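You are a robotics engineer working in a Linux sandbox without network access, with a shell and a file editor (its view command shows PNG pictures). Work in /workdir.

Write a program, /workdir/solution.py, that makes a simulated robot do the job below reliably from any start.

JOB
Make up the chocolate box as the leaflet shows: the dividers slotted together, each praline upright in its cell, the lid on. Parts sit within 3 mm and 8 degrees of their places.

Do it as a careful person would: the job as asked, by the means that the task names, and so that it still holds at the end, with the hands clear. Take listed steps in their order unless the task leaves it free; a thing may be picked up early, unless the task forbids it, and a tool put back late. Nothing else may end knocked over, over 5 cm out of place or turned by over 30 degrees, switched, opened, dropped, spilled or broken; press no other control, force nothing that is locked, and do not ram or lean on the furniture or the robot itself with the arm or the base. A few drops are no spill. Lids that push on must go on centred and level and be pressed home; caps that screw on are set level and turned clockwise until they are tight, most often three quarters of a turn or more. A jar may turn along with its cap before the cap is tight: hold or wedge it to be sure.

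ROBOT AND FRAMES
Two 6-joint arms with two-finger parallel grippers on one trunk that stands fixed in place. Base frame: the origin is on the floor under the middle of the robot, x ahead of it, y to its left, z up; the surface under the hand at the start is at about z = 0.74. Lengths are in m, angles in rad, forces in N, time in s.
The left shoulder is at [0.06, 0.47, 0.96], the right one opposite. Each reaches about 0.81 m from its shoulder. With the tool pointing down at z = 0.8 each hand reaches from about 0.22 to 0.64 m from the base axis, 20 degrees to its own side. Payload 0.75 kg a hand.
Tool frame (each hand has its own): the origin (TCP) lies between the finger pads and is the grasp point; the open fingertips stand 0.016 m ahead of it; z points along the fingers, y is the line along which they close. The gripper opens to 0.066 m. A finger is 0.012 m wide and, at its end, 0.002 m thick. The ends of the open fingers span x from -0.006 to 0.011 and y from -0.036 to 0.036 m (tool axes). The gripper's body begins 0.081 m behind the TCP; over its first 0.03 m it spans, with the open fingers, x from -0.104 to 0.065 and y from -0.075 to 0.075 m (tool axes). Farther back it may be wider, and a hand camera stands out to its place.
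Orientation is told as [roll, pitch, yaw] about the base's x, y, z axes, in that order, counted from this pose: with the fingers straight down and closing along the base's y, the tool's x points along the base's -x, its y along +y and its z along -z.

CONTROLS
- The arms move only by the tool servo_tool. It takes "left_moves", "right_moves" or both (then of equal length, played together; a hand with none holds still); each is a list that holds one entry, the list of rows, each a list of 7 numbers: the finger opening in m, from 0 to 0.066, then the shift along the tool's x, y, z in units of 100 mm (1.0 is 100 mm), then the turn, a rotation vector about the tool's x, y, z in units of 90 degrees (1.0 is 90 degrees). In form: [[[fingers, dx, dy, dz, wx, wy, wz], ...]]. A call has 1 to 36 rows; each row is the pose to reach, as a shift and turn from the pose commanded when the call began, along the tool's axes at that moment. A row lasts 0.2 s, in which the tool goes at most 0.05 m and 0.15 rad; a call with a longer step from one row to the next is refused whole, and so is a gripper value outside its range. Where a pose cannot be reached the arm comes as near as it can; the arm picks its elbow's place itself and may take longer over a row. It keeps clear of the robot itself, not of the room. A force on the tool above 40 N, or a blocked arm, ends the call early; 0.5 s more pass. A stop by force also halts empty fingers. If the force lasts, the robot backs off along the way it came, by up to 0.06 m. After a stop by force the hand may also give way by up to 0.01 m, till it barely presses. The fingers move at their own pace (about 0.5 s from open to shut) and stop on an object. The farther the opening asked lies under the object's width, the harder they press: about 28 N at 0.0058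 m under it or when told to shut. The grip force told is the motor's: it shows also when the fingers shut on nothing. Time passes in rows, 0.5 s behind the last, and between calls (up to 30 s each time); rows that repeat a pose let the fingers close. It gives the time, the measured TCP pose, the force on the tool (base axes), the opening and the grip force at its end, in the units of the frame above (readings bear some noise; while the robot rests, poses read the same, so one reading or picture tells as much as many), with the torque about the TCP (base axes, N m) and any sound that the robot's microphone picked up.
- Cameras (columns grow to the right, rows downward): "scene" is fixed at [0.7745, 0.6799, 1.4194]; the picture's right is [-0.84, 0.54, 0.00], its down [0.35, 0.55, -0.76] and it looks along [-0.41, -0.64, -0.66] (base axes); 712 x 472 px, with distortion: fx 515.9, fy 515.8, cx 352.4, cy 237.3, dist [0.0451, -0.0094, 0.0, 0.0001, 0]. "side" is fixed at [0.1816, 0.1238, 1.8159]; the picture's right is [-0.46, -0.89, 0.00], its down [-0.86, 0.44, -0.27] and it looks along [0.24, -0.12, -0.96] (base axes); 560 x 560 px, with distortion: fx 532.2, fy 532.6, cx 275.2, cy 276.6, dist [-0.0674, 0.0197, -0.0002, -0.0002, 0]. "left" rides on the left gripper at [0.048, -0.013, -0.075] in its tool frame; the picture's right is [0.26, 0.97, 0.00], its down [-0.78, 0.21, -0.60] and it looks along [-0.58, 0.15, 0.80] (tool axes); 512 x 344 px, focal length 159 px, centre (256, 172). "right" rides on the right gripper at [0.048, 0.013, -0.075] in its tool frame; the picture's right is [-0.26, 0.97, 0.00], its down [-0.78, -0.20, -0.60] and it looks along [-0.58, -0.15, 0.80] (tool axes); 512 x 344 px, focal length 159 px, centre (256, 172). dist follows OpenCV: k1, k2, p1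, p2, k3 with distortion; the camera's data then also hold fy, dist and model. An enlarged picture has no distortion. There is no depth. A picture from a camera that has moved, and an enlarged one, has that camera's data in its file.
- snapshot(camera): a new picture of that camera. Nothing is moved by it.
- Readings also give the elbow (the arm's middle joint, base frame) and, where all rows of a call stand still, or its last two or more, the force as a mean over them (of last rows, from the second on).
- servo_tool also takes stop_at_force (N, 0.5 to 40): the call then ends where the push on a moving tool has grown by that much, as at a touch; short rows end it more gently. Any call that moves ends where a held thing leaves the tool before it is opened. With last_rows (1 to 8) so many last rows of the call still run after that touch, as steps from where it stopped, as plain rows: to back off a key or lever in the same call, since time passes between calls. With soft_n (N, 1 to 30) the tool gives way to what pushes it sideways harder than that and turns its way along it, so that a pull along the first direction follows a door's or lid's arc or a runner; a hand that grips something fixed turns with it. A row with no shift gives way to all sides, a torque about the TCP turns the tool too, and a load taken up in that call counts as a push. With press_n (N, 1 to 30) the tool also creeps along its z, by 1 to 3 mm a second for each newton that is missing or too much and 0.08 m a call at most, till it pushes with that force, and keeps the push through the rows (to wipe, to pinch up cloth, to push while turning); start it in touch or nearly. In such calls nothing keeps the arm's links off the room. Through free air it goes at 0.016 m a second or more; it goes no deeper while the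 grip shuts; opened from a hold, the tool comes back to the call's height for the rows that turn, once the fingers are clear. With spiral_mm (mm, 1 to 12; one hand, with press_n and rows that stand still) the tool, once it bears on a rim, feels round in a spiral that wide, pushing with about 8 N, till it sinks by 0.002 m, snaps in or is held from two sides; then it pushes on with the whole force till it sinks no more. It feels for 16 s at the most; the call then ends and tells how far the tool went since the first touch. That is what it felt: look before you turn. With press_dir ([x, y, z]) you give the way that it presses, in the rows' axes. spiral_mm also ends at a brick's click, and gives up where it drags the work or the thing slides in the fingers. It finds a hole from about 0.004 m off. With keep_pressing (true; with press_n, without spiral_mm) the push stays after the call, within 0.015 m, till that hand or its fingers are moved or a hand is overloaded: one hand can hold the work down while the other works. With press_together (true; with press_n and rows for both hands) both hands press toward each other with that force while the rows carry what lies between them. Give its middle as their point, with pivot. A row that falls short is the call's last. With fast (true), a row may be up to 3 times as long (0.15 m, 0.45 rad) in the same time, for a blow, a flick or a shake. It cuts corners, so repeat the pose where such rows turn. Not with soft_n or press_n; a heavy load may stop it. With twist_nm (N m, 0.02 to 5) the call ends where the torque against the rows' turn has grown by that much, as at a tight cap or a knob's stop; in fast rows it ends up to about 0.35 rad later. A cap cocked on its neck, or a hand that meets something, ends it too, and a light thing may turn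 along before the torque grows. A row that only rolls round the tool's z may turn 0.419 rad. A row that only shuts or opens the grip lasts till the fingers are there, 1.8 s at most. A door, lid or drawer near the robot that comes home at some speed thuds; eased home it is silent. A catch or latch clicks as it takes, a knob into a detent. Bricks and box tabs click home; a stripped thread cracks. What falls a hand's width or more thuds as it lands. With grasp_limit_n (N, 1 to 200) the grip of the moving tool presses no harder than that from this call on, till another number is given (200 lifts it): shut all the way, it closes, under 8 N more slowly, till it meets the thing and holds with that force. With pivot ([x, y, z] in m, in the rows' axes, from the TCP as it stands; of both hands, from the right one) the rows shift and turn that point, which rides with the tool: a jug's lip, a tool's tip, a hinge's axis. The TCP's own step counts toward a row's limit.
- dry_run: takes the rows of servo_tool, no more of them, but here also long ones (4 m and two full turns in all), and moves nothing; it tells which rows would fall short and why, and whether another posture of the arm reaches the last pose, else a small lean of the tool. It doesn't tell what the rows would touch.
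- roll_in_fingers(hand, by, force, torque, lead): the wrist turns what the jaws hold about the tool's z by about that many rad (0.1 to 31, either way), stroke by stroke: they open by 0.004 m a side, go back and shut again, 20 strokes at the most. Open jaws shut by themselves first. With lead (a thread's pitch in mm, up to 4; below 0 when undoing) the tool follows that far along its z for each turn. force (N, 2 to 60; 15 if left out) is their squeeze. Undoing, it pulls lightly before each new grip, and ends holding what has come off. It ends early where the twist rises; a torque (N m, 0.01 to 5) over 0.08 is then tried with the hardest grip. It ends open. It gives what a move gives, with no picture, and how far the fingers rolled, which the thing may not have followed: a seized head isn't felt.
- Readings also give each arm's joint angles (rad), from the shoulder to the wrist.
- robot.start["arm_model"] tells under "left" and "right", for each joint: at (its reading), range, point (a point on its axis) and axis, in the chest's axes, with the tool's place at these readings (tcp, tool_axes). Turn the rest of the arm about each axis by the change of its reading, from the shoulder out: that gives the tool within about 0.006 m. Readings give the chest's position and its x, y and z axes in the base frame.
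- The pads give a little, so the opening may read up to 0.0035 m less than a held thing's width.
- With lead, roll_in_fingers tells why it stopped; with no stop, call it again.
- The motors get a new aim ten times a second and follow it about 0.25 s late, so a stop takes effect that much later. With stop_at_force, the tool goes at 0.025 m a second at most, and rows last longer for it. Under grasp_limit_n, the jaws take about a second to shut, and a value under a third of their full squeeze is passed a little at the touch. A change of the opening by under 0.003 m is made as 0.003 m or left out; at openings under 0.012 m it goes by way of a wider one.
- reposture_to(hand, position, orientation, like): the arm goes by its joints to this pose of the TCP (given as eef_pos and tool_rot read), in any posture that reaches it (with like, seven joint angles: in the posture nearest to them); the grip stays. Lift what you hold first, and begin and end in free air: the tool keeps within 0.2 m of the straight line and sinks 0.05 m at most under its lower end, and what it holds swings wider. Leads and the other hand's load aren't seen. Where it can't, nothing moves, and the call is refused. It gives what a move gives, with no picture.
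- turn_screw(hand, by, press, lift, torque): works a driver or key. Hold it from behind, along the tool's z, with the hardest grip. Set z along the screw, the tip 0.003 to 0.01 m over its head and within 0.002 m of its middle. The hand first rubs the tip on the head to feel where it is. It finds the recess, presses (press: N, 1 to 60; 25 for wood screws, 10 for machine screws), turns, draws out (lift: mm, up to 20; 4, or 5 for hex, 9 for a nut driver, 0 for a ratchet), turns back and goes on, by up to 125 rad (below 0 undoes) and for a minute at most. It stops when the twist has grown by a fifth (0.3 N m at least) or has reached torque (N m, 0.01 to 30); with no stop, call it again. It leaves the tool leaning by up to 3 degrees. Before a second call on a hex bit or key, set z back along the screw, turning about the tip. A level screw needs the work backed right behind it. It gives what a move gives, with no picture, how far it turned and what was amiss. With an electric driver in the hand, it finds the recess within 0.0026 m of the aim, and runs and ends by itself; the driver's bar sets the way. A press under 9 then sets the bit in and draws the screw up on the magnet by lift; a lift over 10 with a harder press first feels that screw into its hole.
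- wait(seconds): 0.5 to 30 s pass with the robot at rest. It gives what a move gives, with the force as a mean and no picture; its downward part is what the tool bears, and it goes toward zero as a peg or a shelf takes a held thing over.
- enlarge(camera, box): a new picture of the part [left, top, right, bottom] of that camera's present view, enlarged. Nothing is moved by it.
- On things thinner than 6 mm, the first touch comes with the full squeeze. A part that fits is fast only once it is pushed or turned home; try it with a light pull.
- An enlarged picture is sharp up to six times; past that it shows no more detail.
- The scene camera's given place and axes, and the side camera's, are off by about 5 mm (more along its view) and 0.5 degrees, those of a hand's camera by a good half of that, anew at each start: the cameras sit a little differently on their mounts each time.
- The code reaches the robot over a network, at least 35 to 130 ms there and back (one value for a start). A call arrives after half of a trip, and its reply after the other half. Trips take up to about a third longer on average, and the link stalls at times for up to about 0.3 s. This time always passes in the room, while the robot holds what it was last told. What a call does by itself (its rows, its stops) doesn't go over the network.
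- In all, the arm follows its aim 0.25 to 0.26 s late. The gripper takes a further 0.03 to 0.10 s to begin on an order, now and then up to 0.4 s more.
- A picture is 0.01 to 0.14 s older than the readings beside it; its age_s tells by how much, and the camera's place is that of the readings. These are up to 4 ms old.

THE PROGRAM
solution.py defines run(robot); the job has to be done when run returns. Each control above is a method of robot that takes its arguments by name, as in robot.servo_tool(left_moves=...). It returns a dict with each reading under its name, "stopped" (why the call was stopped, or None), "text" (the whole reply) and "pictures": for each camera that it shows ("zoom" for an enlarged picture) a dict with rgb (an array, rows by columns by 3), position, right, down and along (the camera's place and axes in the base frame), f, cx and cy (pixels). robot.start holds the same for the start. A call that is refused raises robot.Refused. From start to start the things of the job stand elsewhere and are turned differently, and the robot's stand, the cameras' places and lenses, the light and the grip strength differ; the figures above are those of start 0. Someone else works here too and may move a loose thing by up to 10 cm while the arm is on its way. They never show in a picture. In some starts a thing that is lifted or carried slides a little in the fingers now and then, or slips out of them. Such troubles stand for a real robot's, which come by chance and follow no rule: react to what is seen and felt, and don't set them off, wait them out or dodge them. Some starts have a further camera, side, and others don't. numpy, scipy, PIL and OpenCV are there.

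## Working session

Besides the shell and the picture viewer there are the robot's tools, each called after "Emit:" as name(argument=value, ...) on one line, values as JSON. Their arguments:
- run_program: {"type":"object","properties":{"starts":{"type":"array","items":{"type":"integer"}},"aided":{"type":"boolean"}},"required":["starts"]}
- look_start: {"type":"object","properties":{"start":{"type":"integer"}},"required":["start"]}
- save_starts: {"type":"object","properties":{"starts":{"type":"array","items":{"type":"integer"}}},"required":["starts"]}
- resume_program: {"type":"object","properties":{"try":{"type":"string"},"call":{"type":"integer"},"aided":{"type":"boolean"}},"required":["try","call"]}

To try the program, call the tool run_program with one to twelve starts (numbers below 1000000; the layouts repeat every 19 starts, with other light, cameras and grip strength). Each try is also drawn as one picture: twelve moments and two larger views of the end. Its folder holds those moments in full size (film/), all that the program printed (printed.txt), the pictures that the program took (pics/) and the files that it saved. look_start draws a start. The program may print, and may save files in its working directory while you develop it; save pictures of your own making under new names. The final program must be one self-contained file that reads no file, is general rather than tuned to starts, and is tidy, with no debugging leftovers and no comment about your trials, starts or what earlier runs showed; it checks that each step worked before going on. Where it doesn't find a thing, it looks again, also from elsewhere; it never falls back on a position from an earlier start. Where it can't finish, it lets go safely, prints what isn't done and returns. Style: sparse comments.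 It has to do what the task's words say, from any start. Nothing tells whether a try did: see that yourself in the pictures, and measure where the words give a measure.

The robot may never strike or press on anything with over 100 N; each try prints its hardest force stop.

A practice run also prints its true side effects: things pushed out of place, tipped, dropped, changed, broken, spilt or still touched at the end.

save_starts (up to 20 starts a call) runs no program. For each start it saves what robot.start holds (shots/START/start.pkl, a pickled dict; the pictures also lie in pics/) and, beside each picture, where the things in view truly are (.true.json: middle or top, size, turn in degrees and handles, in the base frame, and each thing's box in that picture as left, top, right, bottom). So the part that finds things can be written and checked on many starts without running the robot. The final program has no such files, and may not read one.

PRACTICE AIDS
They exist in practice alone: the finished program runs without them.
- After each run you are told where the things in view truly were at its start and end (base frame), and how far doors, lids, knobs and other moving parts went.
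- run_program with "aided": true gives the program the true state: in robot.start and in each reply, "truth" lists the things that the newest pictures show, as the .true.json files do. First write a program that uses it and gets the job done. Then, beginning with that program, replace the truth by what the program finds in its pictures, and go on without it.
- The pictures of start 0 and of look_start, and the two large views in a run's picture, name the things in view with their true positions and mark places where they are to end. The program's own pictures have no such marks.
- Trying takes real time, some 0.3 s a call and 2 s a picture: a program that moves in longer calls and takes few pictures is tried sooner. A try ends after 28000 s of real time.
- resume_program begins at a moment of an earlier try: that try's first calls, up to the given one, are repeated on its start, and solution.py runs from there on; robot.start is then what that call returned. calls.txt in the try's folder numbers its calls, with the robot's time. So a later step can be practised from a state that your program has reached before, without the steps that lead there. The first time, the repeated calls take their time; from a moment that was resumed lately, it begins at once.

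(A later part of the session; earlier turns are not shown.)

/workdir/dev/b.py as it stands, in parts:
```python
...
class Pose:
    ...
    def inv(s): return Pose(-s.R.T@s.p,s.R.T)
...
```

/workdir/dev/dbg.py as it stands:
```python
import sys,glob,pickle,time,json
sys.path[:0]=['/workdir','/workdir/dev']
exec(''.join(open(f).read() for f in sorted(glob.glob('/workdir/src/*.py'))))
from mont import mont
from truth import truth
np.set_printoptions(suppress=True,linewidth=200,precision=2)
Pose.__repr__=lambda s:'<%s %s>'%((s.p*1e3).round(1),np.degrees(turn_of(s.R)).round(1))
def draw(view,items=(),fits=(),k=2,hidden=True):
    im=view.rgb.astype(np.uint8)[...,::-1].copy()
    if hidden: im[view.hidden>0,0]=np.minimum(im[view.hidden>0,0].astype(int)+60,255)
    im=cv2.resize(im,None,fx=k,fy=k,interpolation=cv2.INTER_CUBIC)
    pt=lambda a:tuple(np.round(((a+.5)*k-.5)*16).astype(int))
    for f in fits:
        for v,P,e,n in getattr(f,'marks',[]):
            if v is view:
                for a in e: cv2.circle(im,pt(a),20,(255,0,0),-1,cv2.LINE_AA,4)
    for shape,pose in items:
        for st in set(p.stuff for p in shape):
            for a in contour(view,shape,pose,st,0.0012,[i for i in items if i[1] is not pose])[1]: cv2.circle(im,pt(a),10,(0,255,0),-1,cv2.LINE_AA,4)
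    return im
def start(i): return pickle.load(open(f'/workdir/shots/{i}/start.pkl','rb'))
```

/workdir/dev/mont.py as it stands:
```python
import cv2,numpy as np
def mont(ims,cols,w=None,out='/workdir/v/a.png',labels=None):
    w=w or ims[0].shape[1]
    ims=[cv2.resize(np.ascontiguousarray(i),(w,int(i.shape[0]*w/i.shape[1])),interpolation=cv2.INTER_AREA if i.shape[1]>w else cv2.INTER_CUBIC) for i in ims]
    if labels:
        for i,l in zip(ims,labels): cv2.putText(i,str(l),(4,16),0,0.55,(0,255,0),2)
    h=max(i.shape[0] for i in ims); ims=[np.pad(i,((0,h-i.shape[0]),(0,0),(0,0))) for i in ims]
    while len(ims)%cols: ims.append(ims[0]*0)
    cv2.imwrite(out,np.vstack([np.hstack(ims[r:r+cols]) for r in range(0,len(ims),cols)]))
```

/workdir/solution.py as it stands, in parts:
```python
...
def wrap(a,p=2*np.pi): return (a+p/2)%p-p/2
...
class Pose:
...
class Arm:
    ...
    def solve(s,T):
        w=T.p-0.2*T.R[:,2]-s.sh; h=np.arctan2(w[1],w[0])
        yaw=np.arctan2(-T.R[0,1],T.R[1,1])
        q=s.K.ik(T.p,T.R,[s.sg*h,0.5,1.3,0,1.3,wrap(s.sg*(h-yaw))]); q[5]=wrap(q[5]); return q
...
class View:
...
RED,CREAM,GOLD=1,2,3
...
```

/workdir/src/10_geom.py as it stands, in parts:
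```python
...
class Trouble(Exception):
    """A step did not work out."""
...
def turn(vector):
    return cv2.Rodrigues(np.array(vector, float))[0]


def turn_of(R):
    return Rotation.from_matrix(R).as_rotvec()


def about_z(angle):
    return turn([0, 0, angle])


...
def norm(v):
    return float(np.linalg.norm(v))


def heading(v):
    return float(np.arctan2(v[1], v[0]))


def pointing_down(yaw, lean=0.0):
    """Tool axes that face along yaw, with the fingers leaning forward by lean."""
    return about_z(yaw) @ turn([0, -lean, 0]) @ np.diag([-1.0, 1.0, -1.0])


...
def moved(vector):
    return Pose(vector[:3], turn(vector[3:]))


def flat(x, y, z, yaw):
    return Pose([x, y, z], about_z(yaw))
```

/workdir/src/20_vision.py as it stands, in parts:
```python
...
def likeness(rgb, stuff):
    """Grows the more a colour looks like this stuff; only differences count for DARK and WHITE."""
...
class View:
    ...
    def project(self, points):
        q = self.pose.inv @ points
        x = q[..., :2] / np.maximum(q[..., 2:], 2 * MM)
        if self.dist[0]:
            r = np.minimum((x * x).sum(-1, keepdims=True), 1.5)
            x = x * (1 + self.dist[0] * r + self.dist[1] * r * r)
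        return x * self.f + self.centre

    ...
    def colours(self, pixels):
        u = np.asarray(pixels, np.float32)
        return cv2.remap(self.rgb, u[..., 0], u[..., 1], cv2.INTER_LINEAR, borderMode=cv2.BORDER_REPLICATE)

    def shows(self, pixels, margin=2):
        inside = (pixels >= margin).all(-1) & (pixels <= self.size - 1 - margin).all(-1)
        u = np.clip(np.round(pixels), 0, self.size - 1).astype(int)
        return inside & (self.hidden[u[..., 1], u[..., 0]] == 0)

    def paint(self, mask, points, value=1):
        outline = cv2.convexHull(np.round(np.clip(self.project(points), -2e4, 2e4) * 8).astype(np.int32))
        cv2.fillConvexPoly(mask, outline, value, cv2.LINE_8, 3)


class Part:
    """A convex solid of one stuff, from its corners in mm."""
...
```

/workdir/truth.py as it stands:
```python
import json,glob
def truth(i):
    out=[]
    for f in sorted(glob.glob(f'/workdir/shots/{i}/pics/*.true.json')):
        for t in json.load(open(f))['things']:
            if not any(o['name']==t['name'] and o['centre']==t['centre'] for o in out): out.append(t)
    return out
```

```bash
cd /workdir && cat > src/30_shapes.py <<'E'
# ---------------------------------------------------------------- the things (mm; origin in the middle of the underside)

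TABLE = 0.74
BOARD = TABLE + 6 * MM
FLOOR = 4.4 * MM
RIM = 30 * MM
DIVIDER_HEIGHT = 21 * MM
LID_HEIGHT = 14 * MM


def cuboid(xs, ys, zs):
    return [(x, y, z) for x in xs for y in ys for z in zs]


def plate(outline):
    return Part([(x, y, z) for x, z in outline for y in (-1, 1)], GOLD)


def tooth(x0, x1, bevel0, bevel1):
    return plate([(x0, 10.5), (x0, 18), (x0 + bevel0, 21), (x1 - bevel1, 21), (x1, 18), (x1, 10.5)])


def rails(half):
    return [Part(cuboid((-half, half), (1.3 * s, 7.3 * s), (0, 6)), OTHER) for s in (-1, 1)]


BOX = ([Part(cuboid((-81.5, 81.5), (39 * s, 41.5 * s), (0, 30)), RED) for s in (-1, 1)]
       + [Part(cuboid((79 * s, 81.5 * s), (-39, 39), (0, 30)), RED) for s in (-1, 1)]
       + [Part(cuboid((-79, 79), (-39, 39), (0, 4.4)), OTHER)])
LONG = [plate([(-78.5, 0), (78.5, 0), (78.5, 10.5), (-78.5, 10.5)]), tooth(-78.5, -41.35, 0, 1.35),
        tooth(-38.65, -1.35, 1.35, 1.35), tooth(1.35, 38.65, 1.35, 1.35), tooth(41.35, 78.5, 1.35, 0)]
SHORT = ([plate([(-38.5, 10.5), (38.5, 10.5), (38.5, 21), (-38.5, 21)])]
         + [plate([(38.5 * s, 0), (2.7 * s, 0), (1.35 * s, 3), (1.35 * s, 10.5), (38.5 * s, 10.5)]) for s in (-1, 1)])
LID = ([Part(cuboid((-84, 84), (-44, 44), (0, 14)), RED),
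        Part(cuboid((-80.3, 80.3), (-40.3, 40.3), (14, 14.05)), OTHER),
        Part(cuboid((-84.3, 84.3), (-9, 9), (0.2, 14.3)), GOLD)]
       + [Part(cuboid((3 * s,), (-9, 9), (14, 25)) + cuboid((22 * s, 39 * s), (-9, 9), (14, 38)), GOLD) for s in (-1, 1)])


def fingertips(gap):
    return [Part([(x, s * (gap * 500 + y), z) for x, y, z in cuboid((-2.5, 7.6), (0, 1.45), (16,))
                  + [(-11.4, 2.1, -14), (14.8, 2.1, -14), (-11.4, 14.7, -14), (13.5, 14.7, -14)]], DARK) for s in (-1, 1)]


def finger_hulls(gap):
    """Corner lists (m, tool axes) that enclose the fingers."""
    hulls = (cuboid((-3.3, 8.4), (-0.6, 2.2), (16.7,)) + cuboid((-21, 23), (3, 28), (-40,)),
             cuboid((-21, 23), (2, 28), (-32,)) + cuboid((-27, 35), (2, 33), (-47, -81)))
    return [(np.array(hull) * MM + [0, gap / 2, 0]) * [1, s, 1] for hull in hulls for s in (-1, 1)]


HAND_HULLS = [np.array(cuboid((-104, 70), (-78, 78), (-62, -125))) * MM, np.array(cuboid((-70, 50), (-45, 45), (-125, -240))) * MM]


E
cat > src/40_arm.py <<'E'
# ---------------------------------------------------------------- arms

JOINTS = [0, 1, 3, 4, 5, 6]
WIDE = 0.066
WRIST = np.array([0, 0, -0.2])


class Chain:
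    """Kinematics of one arm."""

    def __init__(self, start, side):
        model = start["arm_model"][side]
        chest = Pose(start["chest position"], Rotation.from_matrix(np.array(start["chest axes"]).T).as_matrix())
        self.rest, self.limits = np.array(model["at"])[JOINTS], np.array(model["range"])[JOINTS]
        self.points = chest @ np.array(model["point"])[JOINTS]
        axes = np.array(model["axis"])[JOINTS] @ chest.R.T
        self.axes = axes / np.linalg.norm(axes, axis=1, keepdims=True)
        self.tool = chest @ Pose(model["tcp"], Rotation.from_matrix(np.array(model["tool_axes"]).T).as_matrix())
        self.shoulder = self.points[1]

    def frames(self, q):
        frames = [Pose()]
        for axis, point, angle in zip(self.axes, self.points, q - self.rest):
            R = turn(axis * angle)
            frames.append(frames[-1] @ Pose(point - R @ point, R))
        return frames

    def pose(self, q):
        return self.frames(q)[-1] @ self.tool

    def joints(self, goal, seed=None):
        if seed is None:
            swing, way = heading(goal @ WRIST - self.shoulder), self.axes[0, 2]
            q = np.array([way * swing, 0.5, 1.3, 0, 1.3, wrap(way * (swing + np.pi / 2 - heading(goal.R[:, 1])))])
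        else:
            q = np.array(seed)
        for _ in range(40):
            frames = self.frames(q)
            pose = frames[-1] @ self.tool
            miss = np.r_[goal.p - pose.p, turn_of(goal.R @ pose.R.T)]
            if np.abs(miss).max() < 1e-6:
                if seed is None:
                    q[5] = wrap(q[5])
                return q
            axes = np.array([f.R @ axis for f, axis in zip(frames, self.axes)])
            points = np.array([f @ point for f, point in zip(frames, self.points)])
            slopes = np.c_[np.cross(axes, pose.p - points), axes].T
            change = np.linalg.solve(slopes.T @ slopes + 1e-6 * np.eye(6), slopes.T @ miss)
            q += change * min(1, 0.4 / np.abs(change).max())
        return None


class Arm:
    """Moves by true poses: offsets hold the calibration, lag and play the joints' sag and friction."""

    def __init__(self, robot, side):
        self.robot, self.side, self.chain = robot, side, Chain(robot.start, side)
        self.outward = np.sign(self.chain.shoulder[1])
        self.offsets, self.lag, self.way = np.zeros(6), np.zeros(6), np.zeros(6)
        self.play = np.array([0.2, 0.8, 0.3, 0.2, 0.2, 0.1]) * DEG
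        self.opening = WIDE
        self.read(robot.start)
        self.aim = self.q.copy()
        self.given_mount = self.mount = self.chain.pose(self.q).inv @ View(robot.start["pictures"][side]).pose
        self.lens = View(robot.start["pictures"][side])

    def read(self, reply):
        R = Rotation.from_euler("xyz", reply[self.side + "_tool_rot"]).as_matrix() @ pointing_down(0)
        self.q = np.array(reply[self.side + "_joint angles"])[JOINTS]
        exact = self.chain.joints(Pose(reply[self.side + "_eef_pos"], R), self.q)
        self.q = self.q if exact is None else exact
        self.gap = reply[self.side + "_finger_gap"]
        self.force = np.array(reply[self.side + "_wrist_force"])
        self.reply = reply

    @property
    def pose(self):
        return self.chain.pose(self.q + self.offsets)

    @property
    def camera(self):
        return self.pose @ self.mount

    def bearing(self, point):
        return heading(point - self.chain.shoulder)

    def stretch(self, pose):
        return norm(pose @ WRIST - self.chain.shoulder)

    def can(self, pose, most=0.58):
        if self.stretch(pose) > most:
            return False
        q = self.chain.joints(pose)
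        return q is not None and bool(((q > self.chain.limits[:, 0] + 0.12) & (q < self.chain.limits[:, 1] - 0.12)).all())

    def hulls(self):
        pose, frames = self.pose, self.chain.frames(self.q + self.offsets)
        cube = np.array(cuboid(*[(-0.045, 0.045)] * 3))
        forearm = np.vstack([frames[3] @ self.chain.points[2] + cube, pose @ WRIST + cube])
        return [pose @ hull for hull in finger_hulls(self.gap) + HAND_HULLS] + [forearm]

    def send(self, aims, **options):
        """Plays joint aims as rows; tells whether the call ran to its end."""
        while aims:
            origin, rows = self.chain.pose(self.aim).inv, []
            for aim in aims[:36]:
                step = (origin @ self.chain.pose(aim)).vector
                rows.append([float(v) for v in (self.opening, *step[:3] * 10, *step[3:] * 2 / np.pi)])
            self.read(self.robot.servo_tool(**{self.side + "_moves": [rows]}, **options))
            if self.reply["stopped"]:
                log('STOP',self.side,self.reply["stopped"],self.force)  #DBG
                self.aim, self.way = self.q + self.lag, np.zeros(6)
                return False
            self.aim, aims = aims[:36][-1], aims[36:]
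        return True

    def follow(self, path, hold=0, learn=True, **options):
        """Leads the joints along true angles, each aimed beyond its goal by its lag and play."""
        aims, at, aim, driven = [], self.q.copy(), self.aim, np.zeros(6, bool)
        for q in path:
            q = q - self.offsets
            go = np.abs(q - at) > 0.06 * DEG
            self.way = np.where(go, np.sign(q - at), self.way)
            at, driven = np.where(go, q, at), driven | go
            last, aim = aim, np.where(go, q + self.lag + self.way * self.play, aim)
            count = self.rows_between(last, aim, 0.048, 0.145)
            aims += [last + (aim - last) * k / count for k in range(1, count + 1)]
        before=self.q.copy()  #DBG
        done = self.send(aims + aims[-1:] * hold, **options)
        if done and learn:
            LAG.append((self.side,before,self.q.copy(),self.aim.copy(),self.way.copy(),driven,len(aims)))  #DBG
            self.lag = np.where(driven, self.aim - self.q - self.way * self.play, self.lag)
        return done

    def rows_between(self, a, b, shift, angle):
        for count in range(1, 200):
            poses = [self.chain.pose(a + (b - a) * k / count) for k in range(count + 1)]
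            steps = np.array([(p.inv @ q).vector for p, q in zip(poses, poses[1:])])
            over = max(np.linalg.norm(steps[:, :3], axis=1).max() / shift, np.linalg.norm(steps[:, 3:], axis=1).max() / angle)
            if over <= 1:
                break
        return count

    def line(self, *goals, step=0.02, **options):
        path, q, at = [], self.q + self.offsets, self.pose
        for goal in goals:
            spin = turn_of(goal.R @ at.R.T)
            count = int(max(norm(goal.p - at.p) / step, norm(spin) / min(0.12, 12 * step))) + 1
            for k in np.arange(1, count + 1) / count:
                q = self.chain.joints(Pose(at.p + (goal.p - at.p) * k, turn(spin * k) @ at.R), q)
                if q is None:
                    raise Trouble("a place is out of reach")
                path.append(q)
            at = goal
        return self.follow(path, **options)

    def settle(self, goal, within=0.7 * MM, tries=3):
        for _ in range(tries):
            miss = (goal.inv @ self.pose).vector
            if norm(miss[:3]) < within and norm(miss[3:]) < 8 * within:
                break
            self.line(goal, step=0.01)

    def swing(self, goal, step=0.035, **options):
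        a, b = self.q + self.offsets, self.chain.joints(goal)
        if b is None:
            raise Trouble("a place is out of reach")
        count = self.rows_between(a, b, step, 4 * step)
        return self.follow([a + (b - a) * k / count for k in range(1, count + 1)], **options)

    def grip(self, opening, **options):
        self.opening = opening
        self.send([self.aim], **options)


E
cat > dev/hdr.py <<'E'
import pickle,time
np.set_printoptions(suppress=True,linewidth=200,precision=2)
LAG=[];PICS=[];LOG=[]
Pose.__repr__=lambda s:'<%s %s>'%((s.p*1e3).round(1),np.degrees(turn_of(s.R)).round(1))
def log(*a):
    LOG.append(' '.join(str(round(x,3)) if isinstance(x,float) else str(x) for x in a))
    try: open('log.txt','a').write(LOG[-1]+'\n')
    except Exception: pass
E
cat > build.py <<'E'
"""build.py [dev|final] [extra files]: joins src/*.py into solution.py; #DBG lines are for development only."""
import sys,glob
mode=sys.argv[1]; fs=sorted(glob.glob('/workdir/src/*.py'))
txt=[open(f).read() for f in fs]
if mode=='final':
    out=''.join(l for l in ''.join(txt).splitlines(True) if '#DBG' not in l).rstrip()+'\n'
else:
    out=txt[0]+open('/workdir/dev/hdr.py').read()+''.join(txt[1:])+''.join(open(f).read() for f in sys.argv[2:])
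open('/workdir/solution.py','w').write(out); compile(out,'s','exec'); print(len(out.splitlines()),'lines')
E
python3 - <<'E'
s=open('/workdir/dev/dbg.py').read()
s=s.replace("exec(''.join(open(f).read() for f in sorted(glob.glob('/workdir/src/*.py'))))","LAG=[];PICS=[]\ndef log(*a): print(*a)\nfor _f in sorted(glob.glob('/workdir/src/*.py')): exec(compile(open(_f).read(),_f,'exec'))")
open('/workdir/dev/dbg.py','w').write(s)
E
cd dev && cat > u1.py <<'E'
from dbg import *
Z=pickle.load(open('../runs/007_start4/z.pkl','rb'))
class R: start=start(4)
IM=[]
for side in ('left','right'):
  A=Arm(R,side)
  for g in (0.066,0.02,0.0):
    v=View(Z[f'f{side}{g}n']); v.pose=Pose(A.mount.p+np.array([2.6,.5,-1.2] if side=='left' else [-3,.6,-2.4])*MM,A.mount.R)
    for h in finger_hulls(g): v.paint(v.hidden,h)
    v.rgb=np.clip(v.rgb*1.3,0,255); IM.append(draw(v,k=1))
for i in (0,2,10):
  R.start=start(i); v=View(R.start['pictures']['scene'])
  for side in ('left','right'):
    for h in Arm(R,side).hulls(): v.paint(v.hidden,h)
  IM.append(draw(v,k=1))
mont(IM,3,w=660)
E
python3 u1.py
```

```text
(no output)
```

View /workdir/v/a.png

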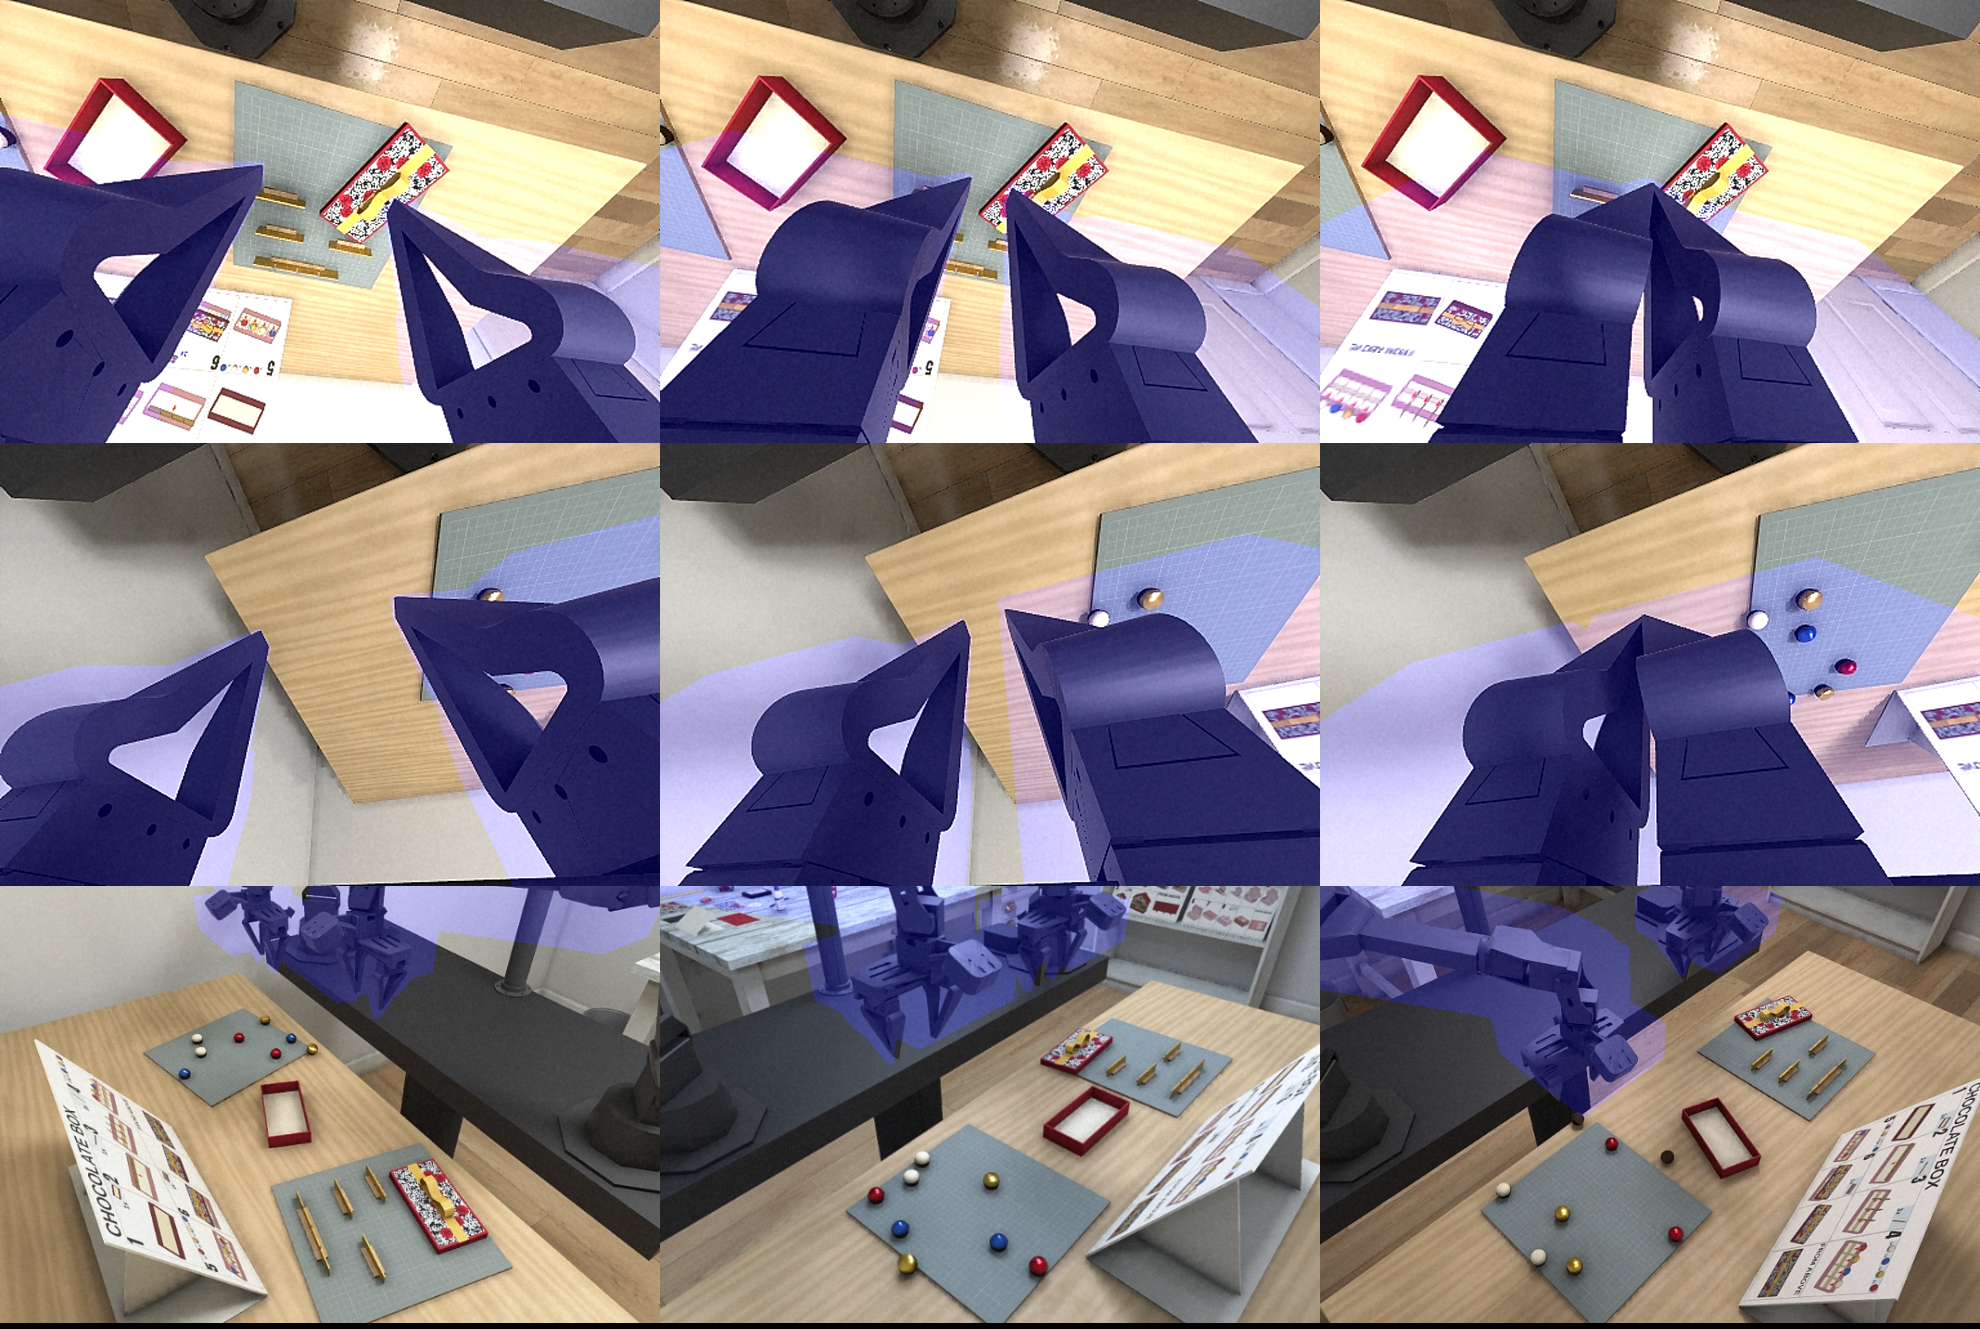

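```bash
cd /workdir && python3 - <<'E'
s=open('src/30_shapes.py').read()
a=s.index('    hulls = (cuboid((-3.3'); b=s.index('    return [(np.array(hull)')
s=s[:a]+'''    hulls = (cuboid((-3.3, 8.4), (-0.5, 2.2), (16.7,)) + cuboid((-19, 21), (3.5, 26), (-40,)),
             cuboid((-19, 20), (4, 24), (-36,)) + cuboid((-23, 29), (4.5, 27), (-47, -58)) + cuboid((-23, 26), (4.5, 30), (-81,)))
'''+s[b:]
open('src/30_shapes.py','w').write(s)
E
cd dev && python3 u1.py
```

```text
(no output)
```

View /workdir/v/a.png

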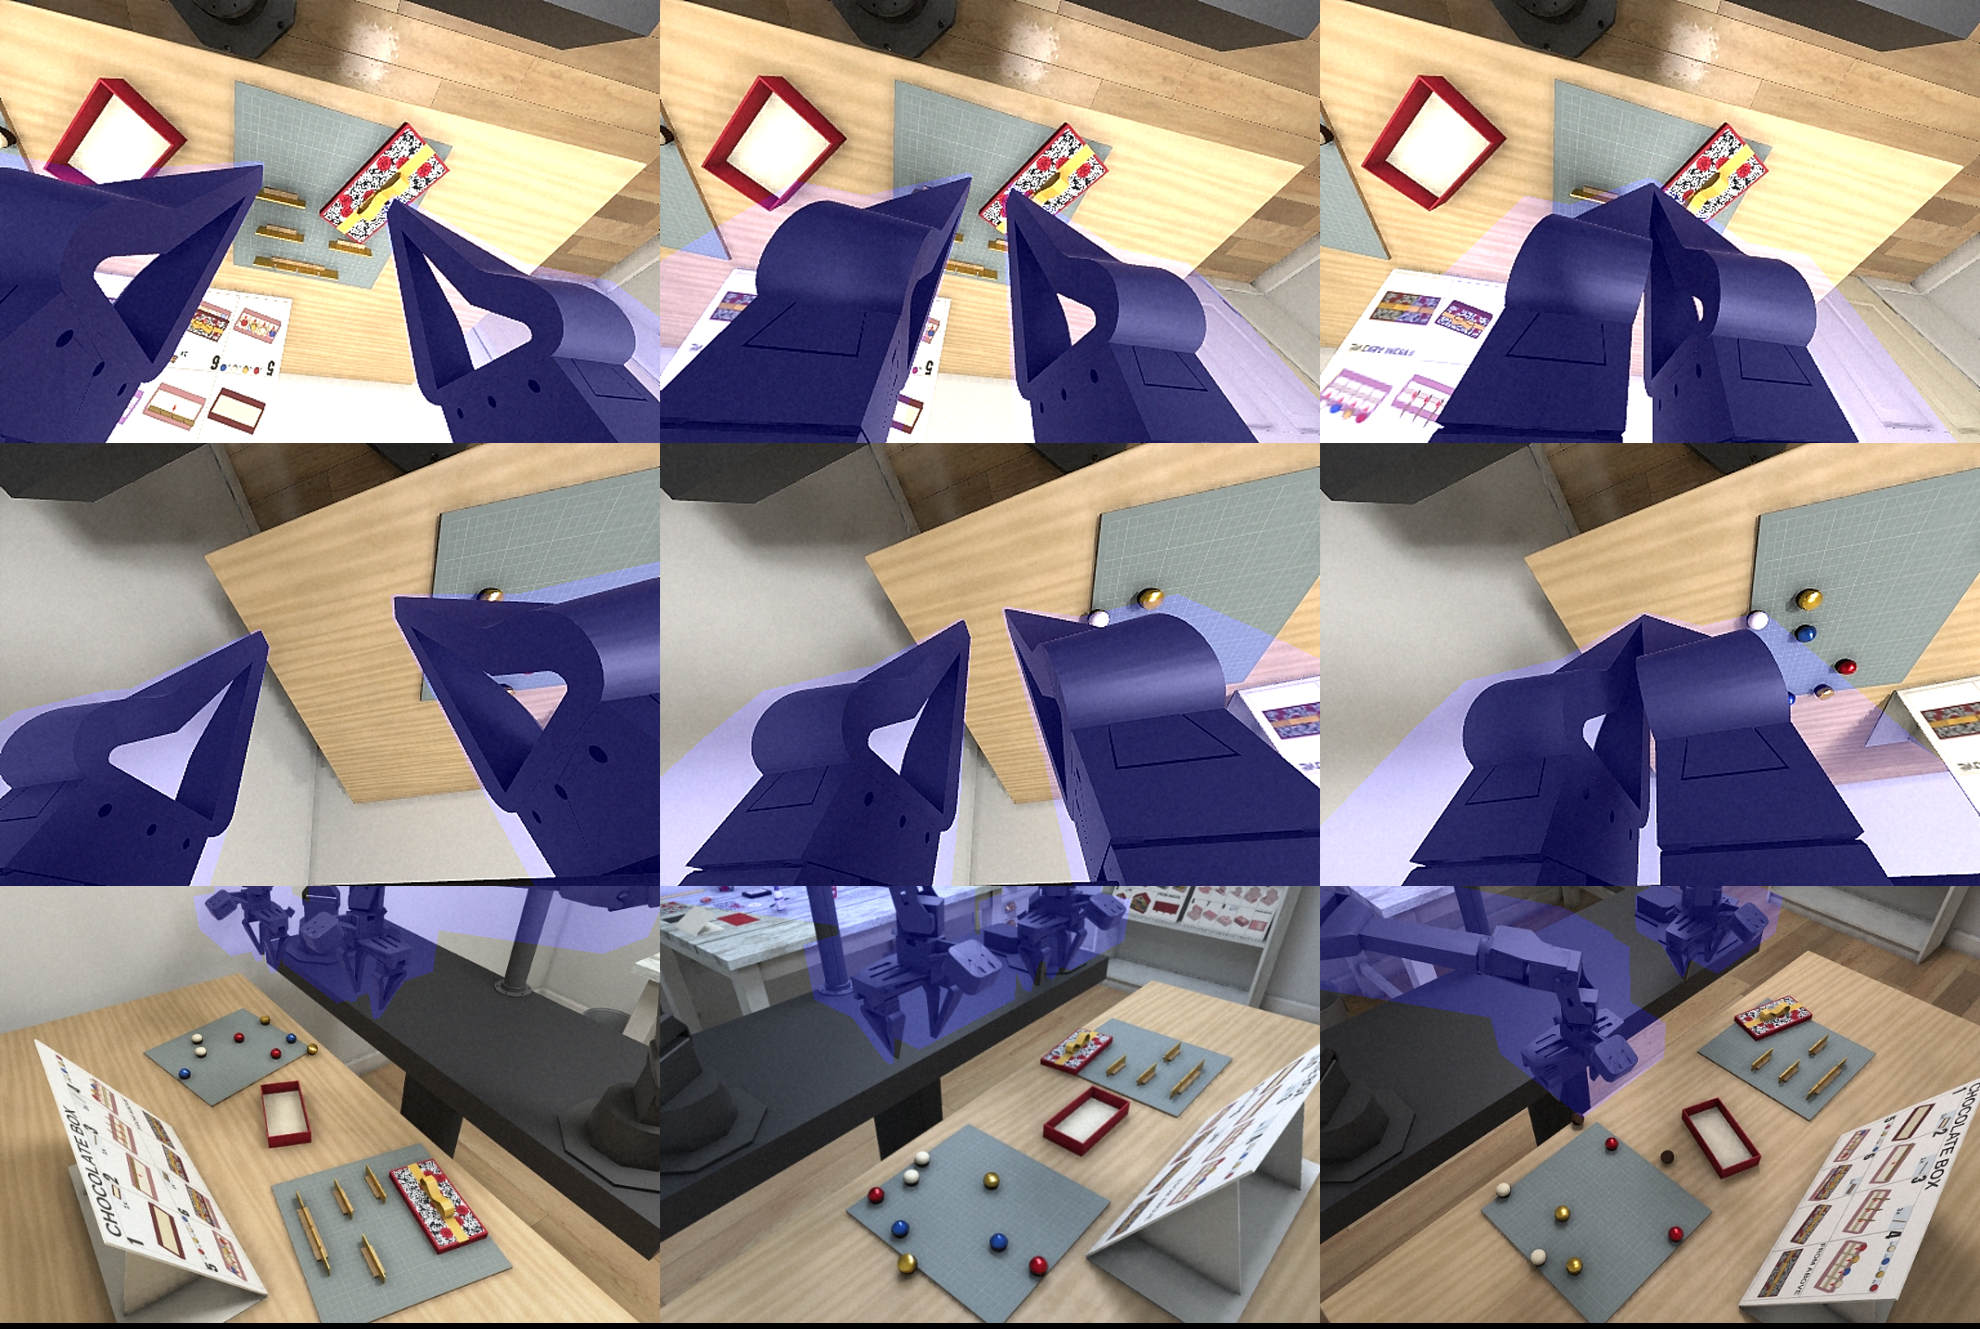

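```bash
cd /workdir && cat > src/50_find.py <<'E'
# ---------------------------------------------------------------- finding things on the table

CELL = 2 * MM
GRID = np.dstack(np.meshgrid(np.arange(0.16, 0.78, CELL), np.arange(-0.68, 0.76, CELL), indexing="ij"))
STANDING = (0.02, 0.02, 0.5 * MM, 0.003, 0.003, 0.2)
FREE = (0.02, 0.02, 0.02, 0.08, 0.08, 0.2)


def rectified(view, z):
    """The picture as seen from above at height z, and how much each cell of it counts."""
    points = np.dstack([GRID, np.full(GRID.shape[:2], z)])
    pixels, depth = view.project(points), view.depth(points)
    steep = (view.pose.p[2] - z) / np.linalg.norm(points - view.pose.p, axis=-1)
    detail = np.minimum(view.f * CELL / np.maximum(depth, 0.05), 1.5)
    return view.colours(pixels), view.shows(pixels) * (depth > 0.05) * (steep > 0.4) * detail ** 2 * steep ** 3


def overhead(views, z, *measures):
    totals, weights = np.zeros((len(measures), *GRID.shape[:2])), 1e-3
    for view in views:
        rgb, weight = rectified(view, z)
        for total, measure in zip(totals, measures):
            total += weight * (measure(rgb) if callable(measure) else likeness(rgb, measure))
        weights = weights + weight
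    return (totals / weights).astype(np.float32)


def footprint(pose, length, width):
    local = (GRID - pose.p[:2]) @ pose.R[:2, :2]
    return (np.abs(local) < np.array([length, width]) * MM / 2).all(-1)


def matches(score, z, count, apart, yaws=36):
    """Best places of a pattern; score gets a function that averages a map over a zone of the pattern."""
    x, y = np.meshgrid(*[np.arange(-55, 56) * CELL / MM] * 2, indexing="ij")
    best, best_yaw = np.full(GRID.shape[:2], -9.0), np.zeros(GRID.shape[:2])
    for yaw in np.arange(yaws) * np.pi / yaws:
        u, v = np.abs(x * np.cos(yaw) + y * np.sin(yaw)), np.abs(y * np.cos(yaw) - x * np.sin(yaw))

        def mean(layer, zone):
            mask = zone(u, v).astype(np.float32)
            return cv2.filter2D(layer, -1, mask / mask.sum(), borderType=cv2.BORDER_CONSTANT)

        value = score(mean)
        best_yaw[value > best] = yaw
        best = np.maximum(best, value)
    found = []
    for _ in range(count):
        at = np.unravel_index(best.argmax(), best.shape)
        found.append((float(best[at]), flat(*GRID[at], z, best_yaw[at])))
        best[np.linalg.norm(GRID - GRID[at], axis=-1) < apart] = -9
    return found


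def border(length, width, inner, outer):
    def zone(u, v):
        beyond = np.maximum(u - length / 2, v - width / 2)
        return (beyond > inner) & (beyond < outer)
    return zone


def ribbon(u, v):
    return (u < 80) & (v < 7)


def box_candidates(views, packed=False):
    red, gold = overhead(views, TABLE + RIM / 2, RED, GOLD)

    def score(mean):
        value = mean(red, border(163, 83, -5, 3)) - mean(red, border(163, 83, 15, 25))
        return value if packed else value - mean(red + gold, lambda u, v: (u < 55) & (v < 15))

    return [pose for value, pose in matches(score, TABLE, 3, 0.06) if value > 0.2]


E
cd dev && cat > u2.py <<'E'
from dbg import *
class R: pass
for i in range(19):
    R.start=start(i); arms=[Arm(R,s) for s in ('left','right')]
    b=[t for t in truth(i) if t['name']=='chocolate box'][0]; B=flat(*b['centre'][:2],TABLE,b['yaw']*DEG)
    out=[]
    for cams in (['scene'],['left']):
        vs=[]
        for c in cams:
            v=View(R.start['pictures'][c])
            for a in arms:
                for h in a.hulls()[:4 if a.side==c else None]: v.paint(v.hidden,h)
            vs.append(v)
        t=time.time(); cs=box_candidates(vs); t=time.time()-t
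        if not cs: out.append('none'); continue
        f=Fit(vs,BOX,cs[0],[RED],FREE if c!='scene' else STANDING,reach=(20,12,6,3))
        e=lambda P:'%s %.0f'%(((P.p-B.p)*1e3).round(0),np.degrees(wrap(P.yaw-B.yaw,np.pi)))
        out.append('%d %s -> %s %.2f'%(len(cs),e(cs[0]),e(f.pose),f.share))
    print(i,' | '.join(out),round(t,1))
E
python3 u2.py
```

```text
0 3 [-13.  -9.   0.] 2 -> [-12.  -7.   0.] 0 1.00 | 3 [-5. 11.  0.] 2 -> [-4. 11. -4.] 1 0.98 0.8
1 3 [ 0. 11.  0.] -2 -> [-1. 15. -0.] 0 1.00 | 3 [ 18. -21.   0.] 3 -> [ 15. -16.   1.] -1 0.82 0.8
2 3 [ 5. 20.  0.] 1 -> [ 6. 16. -0.] -0 0.99 | 3 [-1. -8.  0.] 1 -> [  5.  -5. -14.] 2 0.94 0.8
3 3 [ 9. 15.  0.] -2 -> [ 8. 19. -0.] 0 0.95 | 3 [-1.  1.  0.] -2 -> [ 2.  2. -6.] -0 1.00 0.8
4 3 [ 8. -8.  0.] 2 -> [ 7. -7. -0.] -0 1.00 | 3 [26. -8.  0.] 2 -> [23. -7.  4.] 3 1.00 0.8
5 3 [-17.  14.   0.] -4 -> [-19.  17.  -0.] 1 0.85 | 3 [-27. -10.   0.] 1 -> [-18.  -7. -21.] 0 1.00 0.8
6 3 [-8.  6.  0.] 4 -> [-8. 11. -0.] 0 0.94 | 3 [ 18. -16.   0.] 4 -> [ 17. -17.   2.] 4 0.93 0.8
7 3 [ 9. 15.  0.] 0 -> [10. 17. -0.] 0 1.00 | 1 [-15. -13.   0.] 0 -> [-14. -15. -10.] -1 0.67 0.8
8 3 [17. 13.  0.] 1 -> [14. 17. -1.] 1 0.97 | 3 [3. 7. 0.] -4 -> [ 4.  7. -4.] -1 0.99 0.8
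9 3 [7. 4. 0.] 2 -> [ 4.  3. -0.] 0 0.99 | 3 [-1. -6.  0.] -3 -> [  2.  -3. -10.] -3 0.99 0.8
10 3 [ 4. -9.  0.] -3 -> [  6. -11.  -0.] -1 0.99 | none 0.8
11 3 [ 8. -7.  0.] 1 -> [10. -8. -0.] -0 0.98 | 3 [ 4. -5.  0.] 1 -> [ 4. -4. -0.] 3 0.96 0.8
12 3 [ 4. -2.  0.] -1 -> [ 4. -1. -0.] -0 1.00 | 3 [12.  2.  0.] -1 -> [14.  2. -4.] -2 0.97 0.8
13 3 [-6.  7.  0.] 0 -> [-8. 11. -0.] -0 1.00 | 3 [ -8. -23.   0.] -5 -> [ -7. -24.  -8.] -4 0.90 0.8
14 3 [10. -4.  0.] -3 -> [ 8. -1. -0.] -0 1.00 | 1 [ 6. -4.  0.] 2 -> [ 24.  -6. -26.] -2 0.44 0.8
15 3 [-3.  0.  0.] -1 -> [-2.  1. -0.] 0 0.99 | 2 [7. 2. 0.] 4 -> [ 7.  3. -4.] 2 0.86 0.8
16 3 [2. 6. 0.] -2 -> [ 4.  6. -0.] 0 1.00 | 3 [ 10. -16.   0.] -2 -> [  8. -15.  -0.] -3 0.96 0.8
17 3 [ 8. -5.  0.] 1 -> [10. -8. -0.] -1 1.00 | 3 [12. -3.  0.] 1 -> [15. -3. -8.] -1 0.79 0.8
18 3 [5. 2. 0.] 2 -> [ 3.  6. -0.] 0 0.99 | 3 [17. 18.  0.] 2 -> [20. 18. -2.] 6 0.99 0.8
```

```bash
cd /workdir && cat > src/60_cell.py <<'E'
# ---------------------------------------------------------------- the robot at its table

HIGH = 0.87
CALIBRATION_VIEWS = [(0, 0, 0, 0.27), (0.5, 0, 0.8, 0.2), (0.5, 0.25, -1.0, 0.28), (0, 0.1, -1.5, 0.25),
                     (-0.5, 0, -0.8, 0.2), (-0.5, 0.25, 1.0, 0.28), (0, 0.1, 1.5, 0.2), (0, 0.35, 0, 0.22)]


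def lowest(pose):
    return min((pose @ hull)[:, 2].min() for hull in HAND_HULLS + finger_hulls(WIDE))


def corners(shape, pose):
    return pose @ np.vstack([part.corners for part in shape])


def level(pose, z):
    return flat(*pose.p[:2], z, pose.yaw)


def turned_like(pose, model):
    """The one of a symmetric thing's two poses that lies nearer to the model's."""
    return pose if pose.R[:, 0] @ model.R[:, 0] >= 0 else pose @ flat(0, 0, 0, np.pi)


class Cell:
    def __init__(self, robot):
        self.robot = robot
        self.left, self.right = self.arms = [Arm(robot, side) for side in ("left", "right")]
        self.fixed_cameras = [name for name in ("scene", "side") if name in robot.start["pictures"]]
        self.box = None

    def view_of(self, picture, arm=None):
        view = View(picture)
        if arm:
            view.q = arm.chain.joints(view.pose @ arm.given_mount.inv, arm.q)
            view.pose = arm.chain.pose(view.q + arm.offsets) @ arm.mount
        for each in self.arms:
            hulls = [view.pose @ arm.mount.inv @ hull for hull in finger_hulls(arm.gap)] if each is arm else each.hulls()
            for hull in hulls:
                if view.depth(hull).min() > (-1 if each is arm else 0):
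                    view.paint(view.hidden, hull)
        PICS.append(dict(picture,rgb=cv2.imencode('.png',picture['rgb'],[16,6])[1],pose=(view.pose.p,view.pose.R),hidden=cv2.imencode('.png',view.hidden)[1],tag=(getattr(self,'tag',''),arm and arm.side),arms=[(a.pose.p,a.pose.R,a.gap) for a in self.arms])); view.n=len(PICS)-1  #DBG
        return view

    def look(self, arm):
        return self.view_of(self.robot.snapshot(camera=arm.side)["pictures"][arm.side], arm)

    def look_fixed(self):
        return [self.view_of(self.robot.snapshot(camera=name)["pictures"][name]) for name in self.fixed_cameras]

    def zoom(self, arm, points, margin=8 * MM):
        lens = arm.lens
        lens.pose = arm.camera
        depth = np.maximum(lens.depth(points), 0.04)[:, None]
        pixels, spare = lens.project(points), margin * lens.f / depth
        low, high = np.clip((pixels - spare).min(0), 0, lens.size), np.clip((pixels + spare).max(0), 0, lens.size)
        half = lens.size / 2 * np.clip(((high - low) / lens.size).max(), 1 / 6, 1)
        middle = np.clip((low + high) / 2, half, lens.size - half)
        box = [int(round(v)) for v in (*(middle - half), *(middle + half))]
        return self.view_of(self.robot.enlarge(camera=arm.side, box=box)["pictures"]["zoom"], arm)

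    def viewpoint(self, arm, target, distance, side=0.0, slant=0.0, roll=0.0, ahead=0.15):
        """A pose from which the hand's camera sees the target, slanted further as the reach demands."""
        spot = arm.mount.p + distance * np.array([-np.sin(ahead), 0, np.cos(ahead)])
        extra = None
        for least in np.arange(0, 1.2, 0.05):
            R = about_z(arm.bearing(target) + side) @ turn([0, -least - (extra or 0), 0]) @ pointing_down(roll)
            pose = Pose(target - R @ spot, R)
            if arm.can(pose, 0.57):
                if extra is None and slant:
                    extra = slant - 0.05
                    continue
                return pose if lowest(pose) > TABLE + 0.065 else None
        return None

    def travel(self, arm, goal, **options):
        """Up, across and down, clear of everything on the table."""
        if norm((goal.p - arm.pose.p)[:2]) < 0.015 and norm(turn_of(goal.R @ arm.pose.R.T)) < 0.15:
            return arm.line(goal, **options)
        self.rise(arm)
        arm.swing(goal + UP * max(0, HIGH - 0.05 - lowest(goal)))
        if lowest(goal) < HIGH - 0.05:
            arm.line(goal, **options)

    def rise(self, arm):
        missing = HIGH - 0.05 - lowest(arm.pose)
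        if missing > 5 * MM:
            arm.line(arm.pose + UP * missing)

    def park(self, arm):
        self.travel(arm, Pose(arm.chain.shoulder + [0.25, 0, 0.02], pointing_down(0)))

    def calibrate(self):
        """Finds the box, and from several views of it the joints' offsets and the cameras' mounts."""
        for arm in self.arms:
            self.park(arm)
        candidates = box_candidates(self.look_fixed())
        for attempt in range(6):
            if not candidates:
                candidates = box_candidates(self.survey())
            if candidates:
                self.box, sightings = candidates.pop(0), []
                if all(self.calibrate_arm(arm, sightings) for arm in self.arms):
                    return
                candidates = [] if len(sightings) > 2 else candidates
        raise Trouble("the box is not found")

    def calibrate_arm(self, arm, sightings):
        tips, before = [], len(sightings)
        for number, (side, slant, roll, distance) in enumerate(CALIBRATION_VIEWS):
            pose = self.viewpoint(arm, self.box.p + UP * RIM / 2, distance, side, slant, roll)
            if pose is None:
                continue
            self.travel(arm, pose)
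            if len(tips) < 3:
                tips.append(self.zoom(arm, corners(fingertips(arm.gap), arm.pose + arm.pose.R[:, 2] * 0.008), 0))
                self.find_fingertips(arm, tips)
            view = self.look(arm)
            guesses = [self.box] if len(sightings) > before else [c for c in box_candidates([view]) if norm(c.p - self.box.p) < 0.13]
            fits = [Fit([view], BOX, turned_like(guess, self.box), [RED], FREE, (20, 12, 6, 3), 4 * MM) for guess in guesses]
            fit = max(fits, key=lambda f: f.share, default=None)
            log('cal',arm.side,number,view.n,fit and (fit.pose,round(fit.share,2)))  #DBG
            if fit and fit.share > 0.5:
                view = self.zoom(arm, corners(BOX, fit.pose))
                fit = Fit([view], BOX, fit.pose, [RED], FREE, (4, 2, 1))
                log('   ',view.n,fit.pose,round(fit.share,2),fit.count)  #DBG
                if fit.share > 0.7 and fit.count > 150:
                    spread = np.linalg.inv(fit.info + 1e-3 * np.eye(6)) + np.diag([0.4 * MM] * 3 + [0.08 * DEG] * 3) ** 2
                    sightings.append((arm, view.q, view.pose.inv @ fit.pose, np.linalg.cholesky(np.linalg.inv(spread)).T))
                    misfit = self.adjust(sightings)
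                    log('    misfit',misfit.round(1))  #DBG
            if number >= 2 and len(sightings) == before:
                break
        self.park(arm)
        return len(sightings) - before >= 5 and (misfit[before:] < 2.5).sum() >= 5

    def find_fingertips(self, arm, views):
        for view in views:
            view.pose = arm.given_mount
            view.hidden[:] = 1
            for s in (-1, 1):
                view.paint(view.hidden, np.array(cuboid((-14, 18), (s * (arm.gap * 500 - 8), s * (arm.gap * 500 + 12)), (3, 24))) * MM, 0)
        fit = Fit(views, fingertips(arm.gap), Pose(), [DARK], [4 * MM] * 3 + [1e-4] * 3, (5, 3, 1.5, 1), 0.7 * MM)
        log('tips',fit.pose,round(fit.share,2))  #DBG
        arm.mount_guess = (fit.pose.inv @ arm.given_mount, 0.4 * MM) if fit.share > 0.6 else (arm.given_mount, 3 * MM)

    def adjust(self, sightings):
        arms = [arm for arm in self.arms if any(s[0] is arm for s in sightings)]
        scale = np.concatenate([[3 * DEG] * 6 + [arm.mount_guess[1]] * 3 + [0.3 * DEG] * 3 for arm in arms] + [[0.1, 0.1, 0.5]])
        guess = self.box

        def misses(x):
            values = x * scale
            for arm, own in zip(arms, values[:-3].reshape(-1, 12)):
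                arm.offsets, arm.mount = own[:6], moved(own[6:]) @ arm.mount_guess[0]
            self.box = flat(*(guess.p[:2] + values[-3:-1]), TABLE, guess.yaw + values[-1])
            return np.concatenate([weight @ ((arm.chain.pose(q + arm.offsets) @ arm.mount @ seen).inv @ self.box).vector
                                   for arm, q, seen, weight in sightings] + [x])

        x = least_squares(misses, np.zeros(len(scale)), loss="soft_l1", f_scale=2, diff_step=None, ftol=1e-4).x
        return np.sqrt((misses(x)[:-len(x)].reshape(-1, 6) ** 2).mean(1))

    def survey(self, arms=None):
        views = []
        for arm in arms or self.arms:
            for x, y in ((0.33, 0.5), (0.52, 0.48), (0.54, 0.28), (0.36, 0.26), (0.33, 0.05), (0.52, 0.05)):
                pose = self.viewpoint(arm, np.array([x, y * arm.outward, TABLE]), 0.3, slant=0.1)
                self.travel(arm, pose)
                views.append(self.look(arm))
            self.park(arm)
        return views


E
cat > dev/x1.py <<'E'
def dump(c,**kw):
    pickle.dump(dict(pics=PICS,lag=LAG,log=LOG,cal=[(a.offsets,a.mount.p,a.mount.R) for a in c.arms],box=c.box and (c.box.p,c.box.R),**kw),open('z.pkl','wb'))
def run(robot):
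    T=robot.start['truth']; c=Cell(robot)
    try:
        c.tag='cal'; c.calibrate()
        b=[t for t in T if t['name']=='chocolate box'][0]
        print('box',c.box,b['centre'],b['yaw'],[np.degrees(a.offsets) for a in c.arms],'t',c.left.reply['t'],list(c.left.reply['pictures']))
        c.tag='survey'; c.survey(); c.tag='fixed'; c.look_fixed()
        L,Rr=c.arms
        for t in T:
            p=np.array(t['centre']); yaw=t['yaw']*DEG; c.tag=t['name']
            if 'divider' in t['name'] or 'lid' in t['name']:
                yaw=wrap(yaw+np.pi/2,np.pi)-np.pi/2; L.opening=0.03 if 'div' in t['name'] else 0.05
                for h in (0.07,0.035):
                    P=Pose(p+about_z(yaw)@[-0.02,0,h+.02],pointing_down(yaw))
                    if L.can(P,0.6): c.travel(L,P); c.zoom(L,flat(*p,yaw)@(np.array(cuboid((-.5,.5),(-.5,.5),(-.5,.5)))*t['size']))
        c.park(L)
        for t in T:
            p=np.array(t['centre']); c.tag=t['name']
            if 'praline' in t['name']:
                for side,slant in ((0,0),(0.6,0.5)):
                    P=c.viewpoint(Rr,p,0.19,side,slant,ahead=0.3)
                    if P: c.travel(Rr,P); c.zoom(Rr,p[None],0.03)
        c.park(Rr)
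    finally: dump(c)
E
python3 build.py dev dev/x1.py
```

```text
789 lines
```

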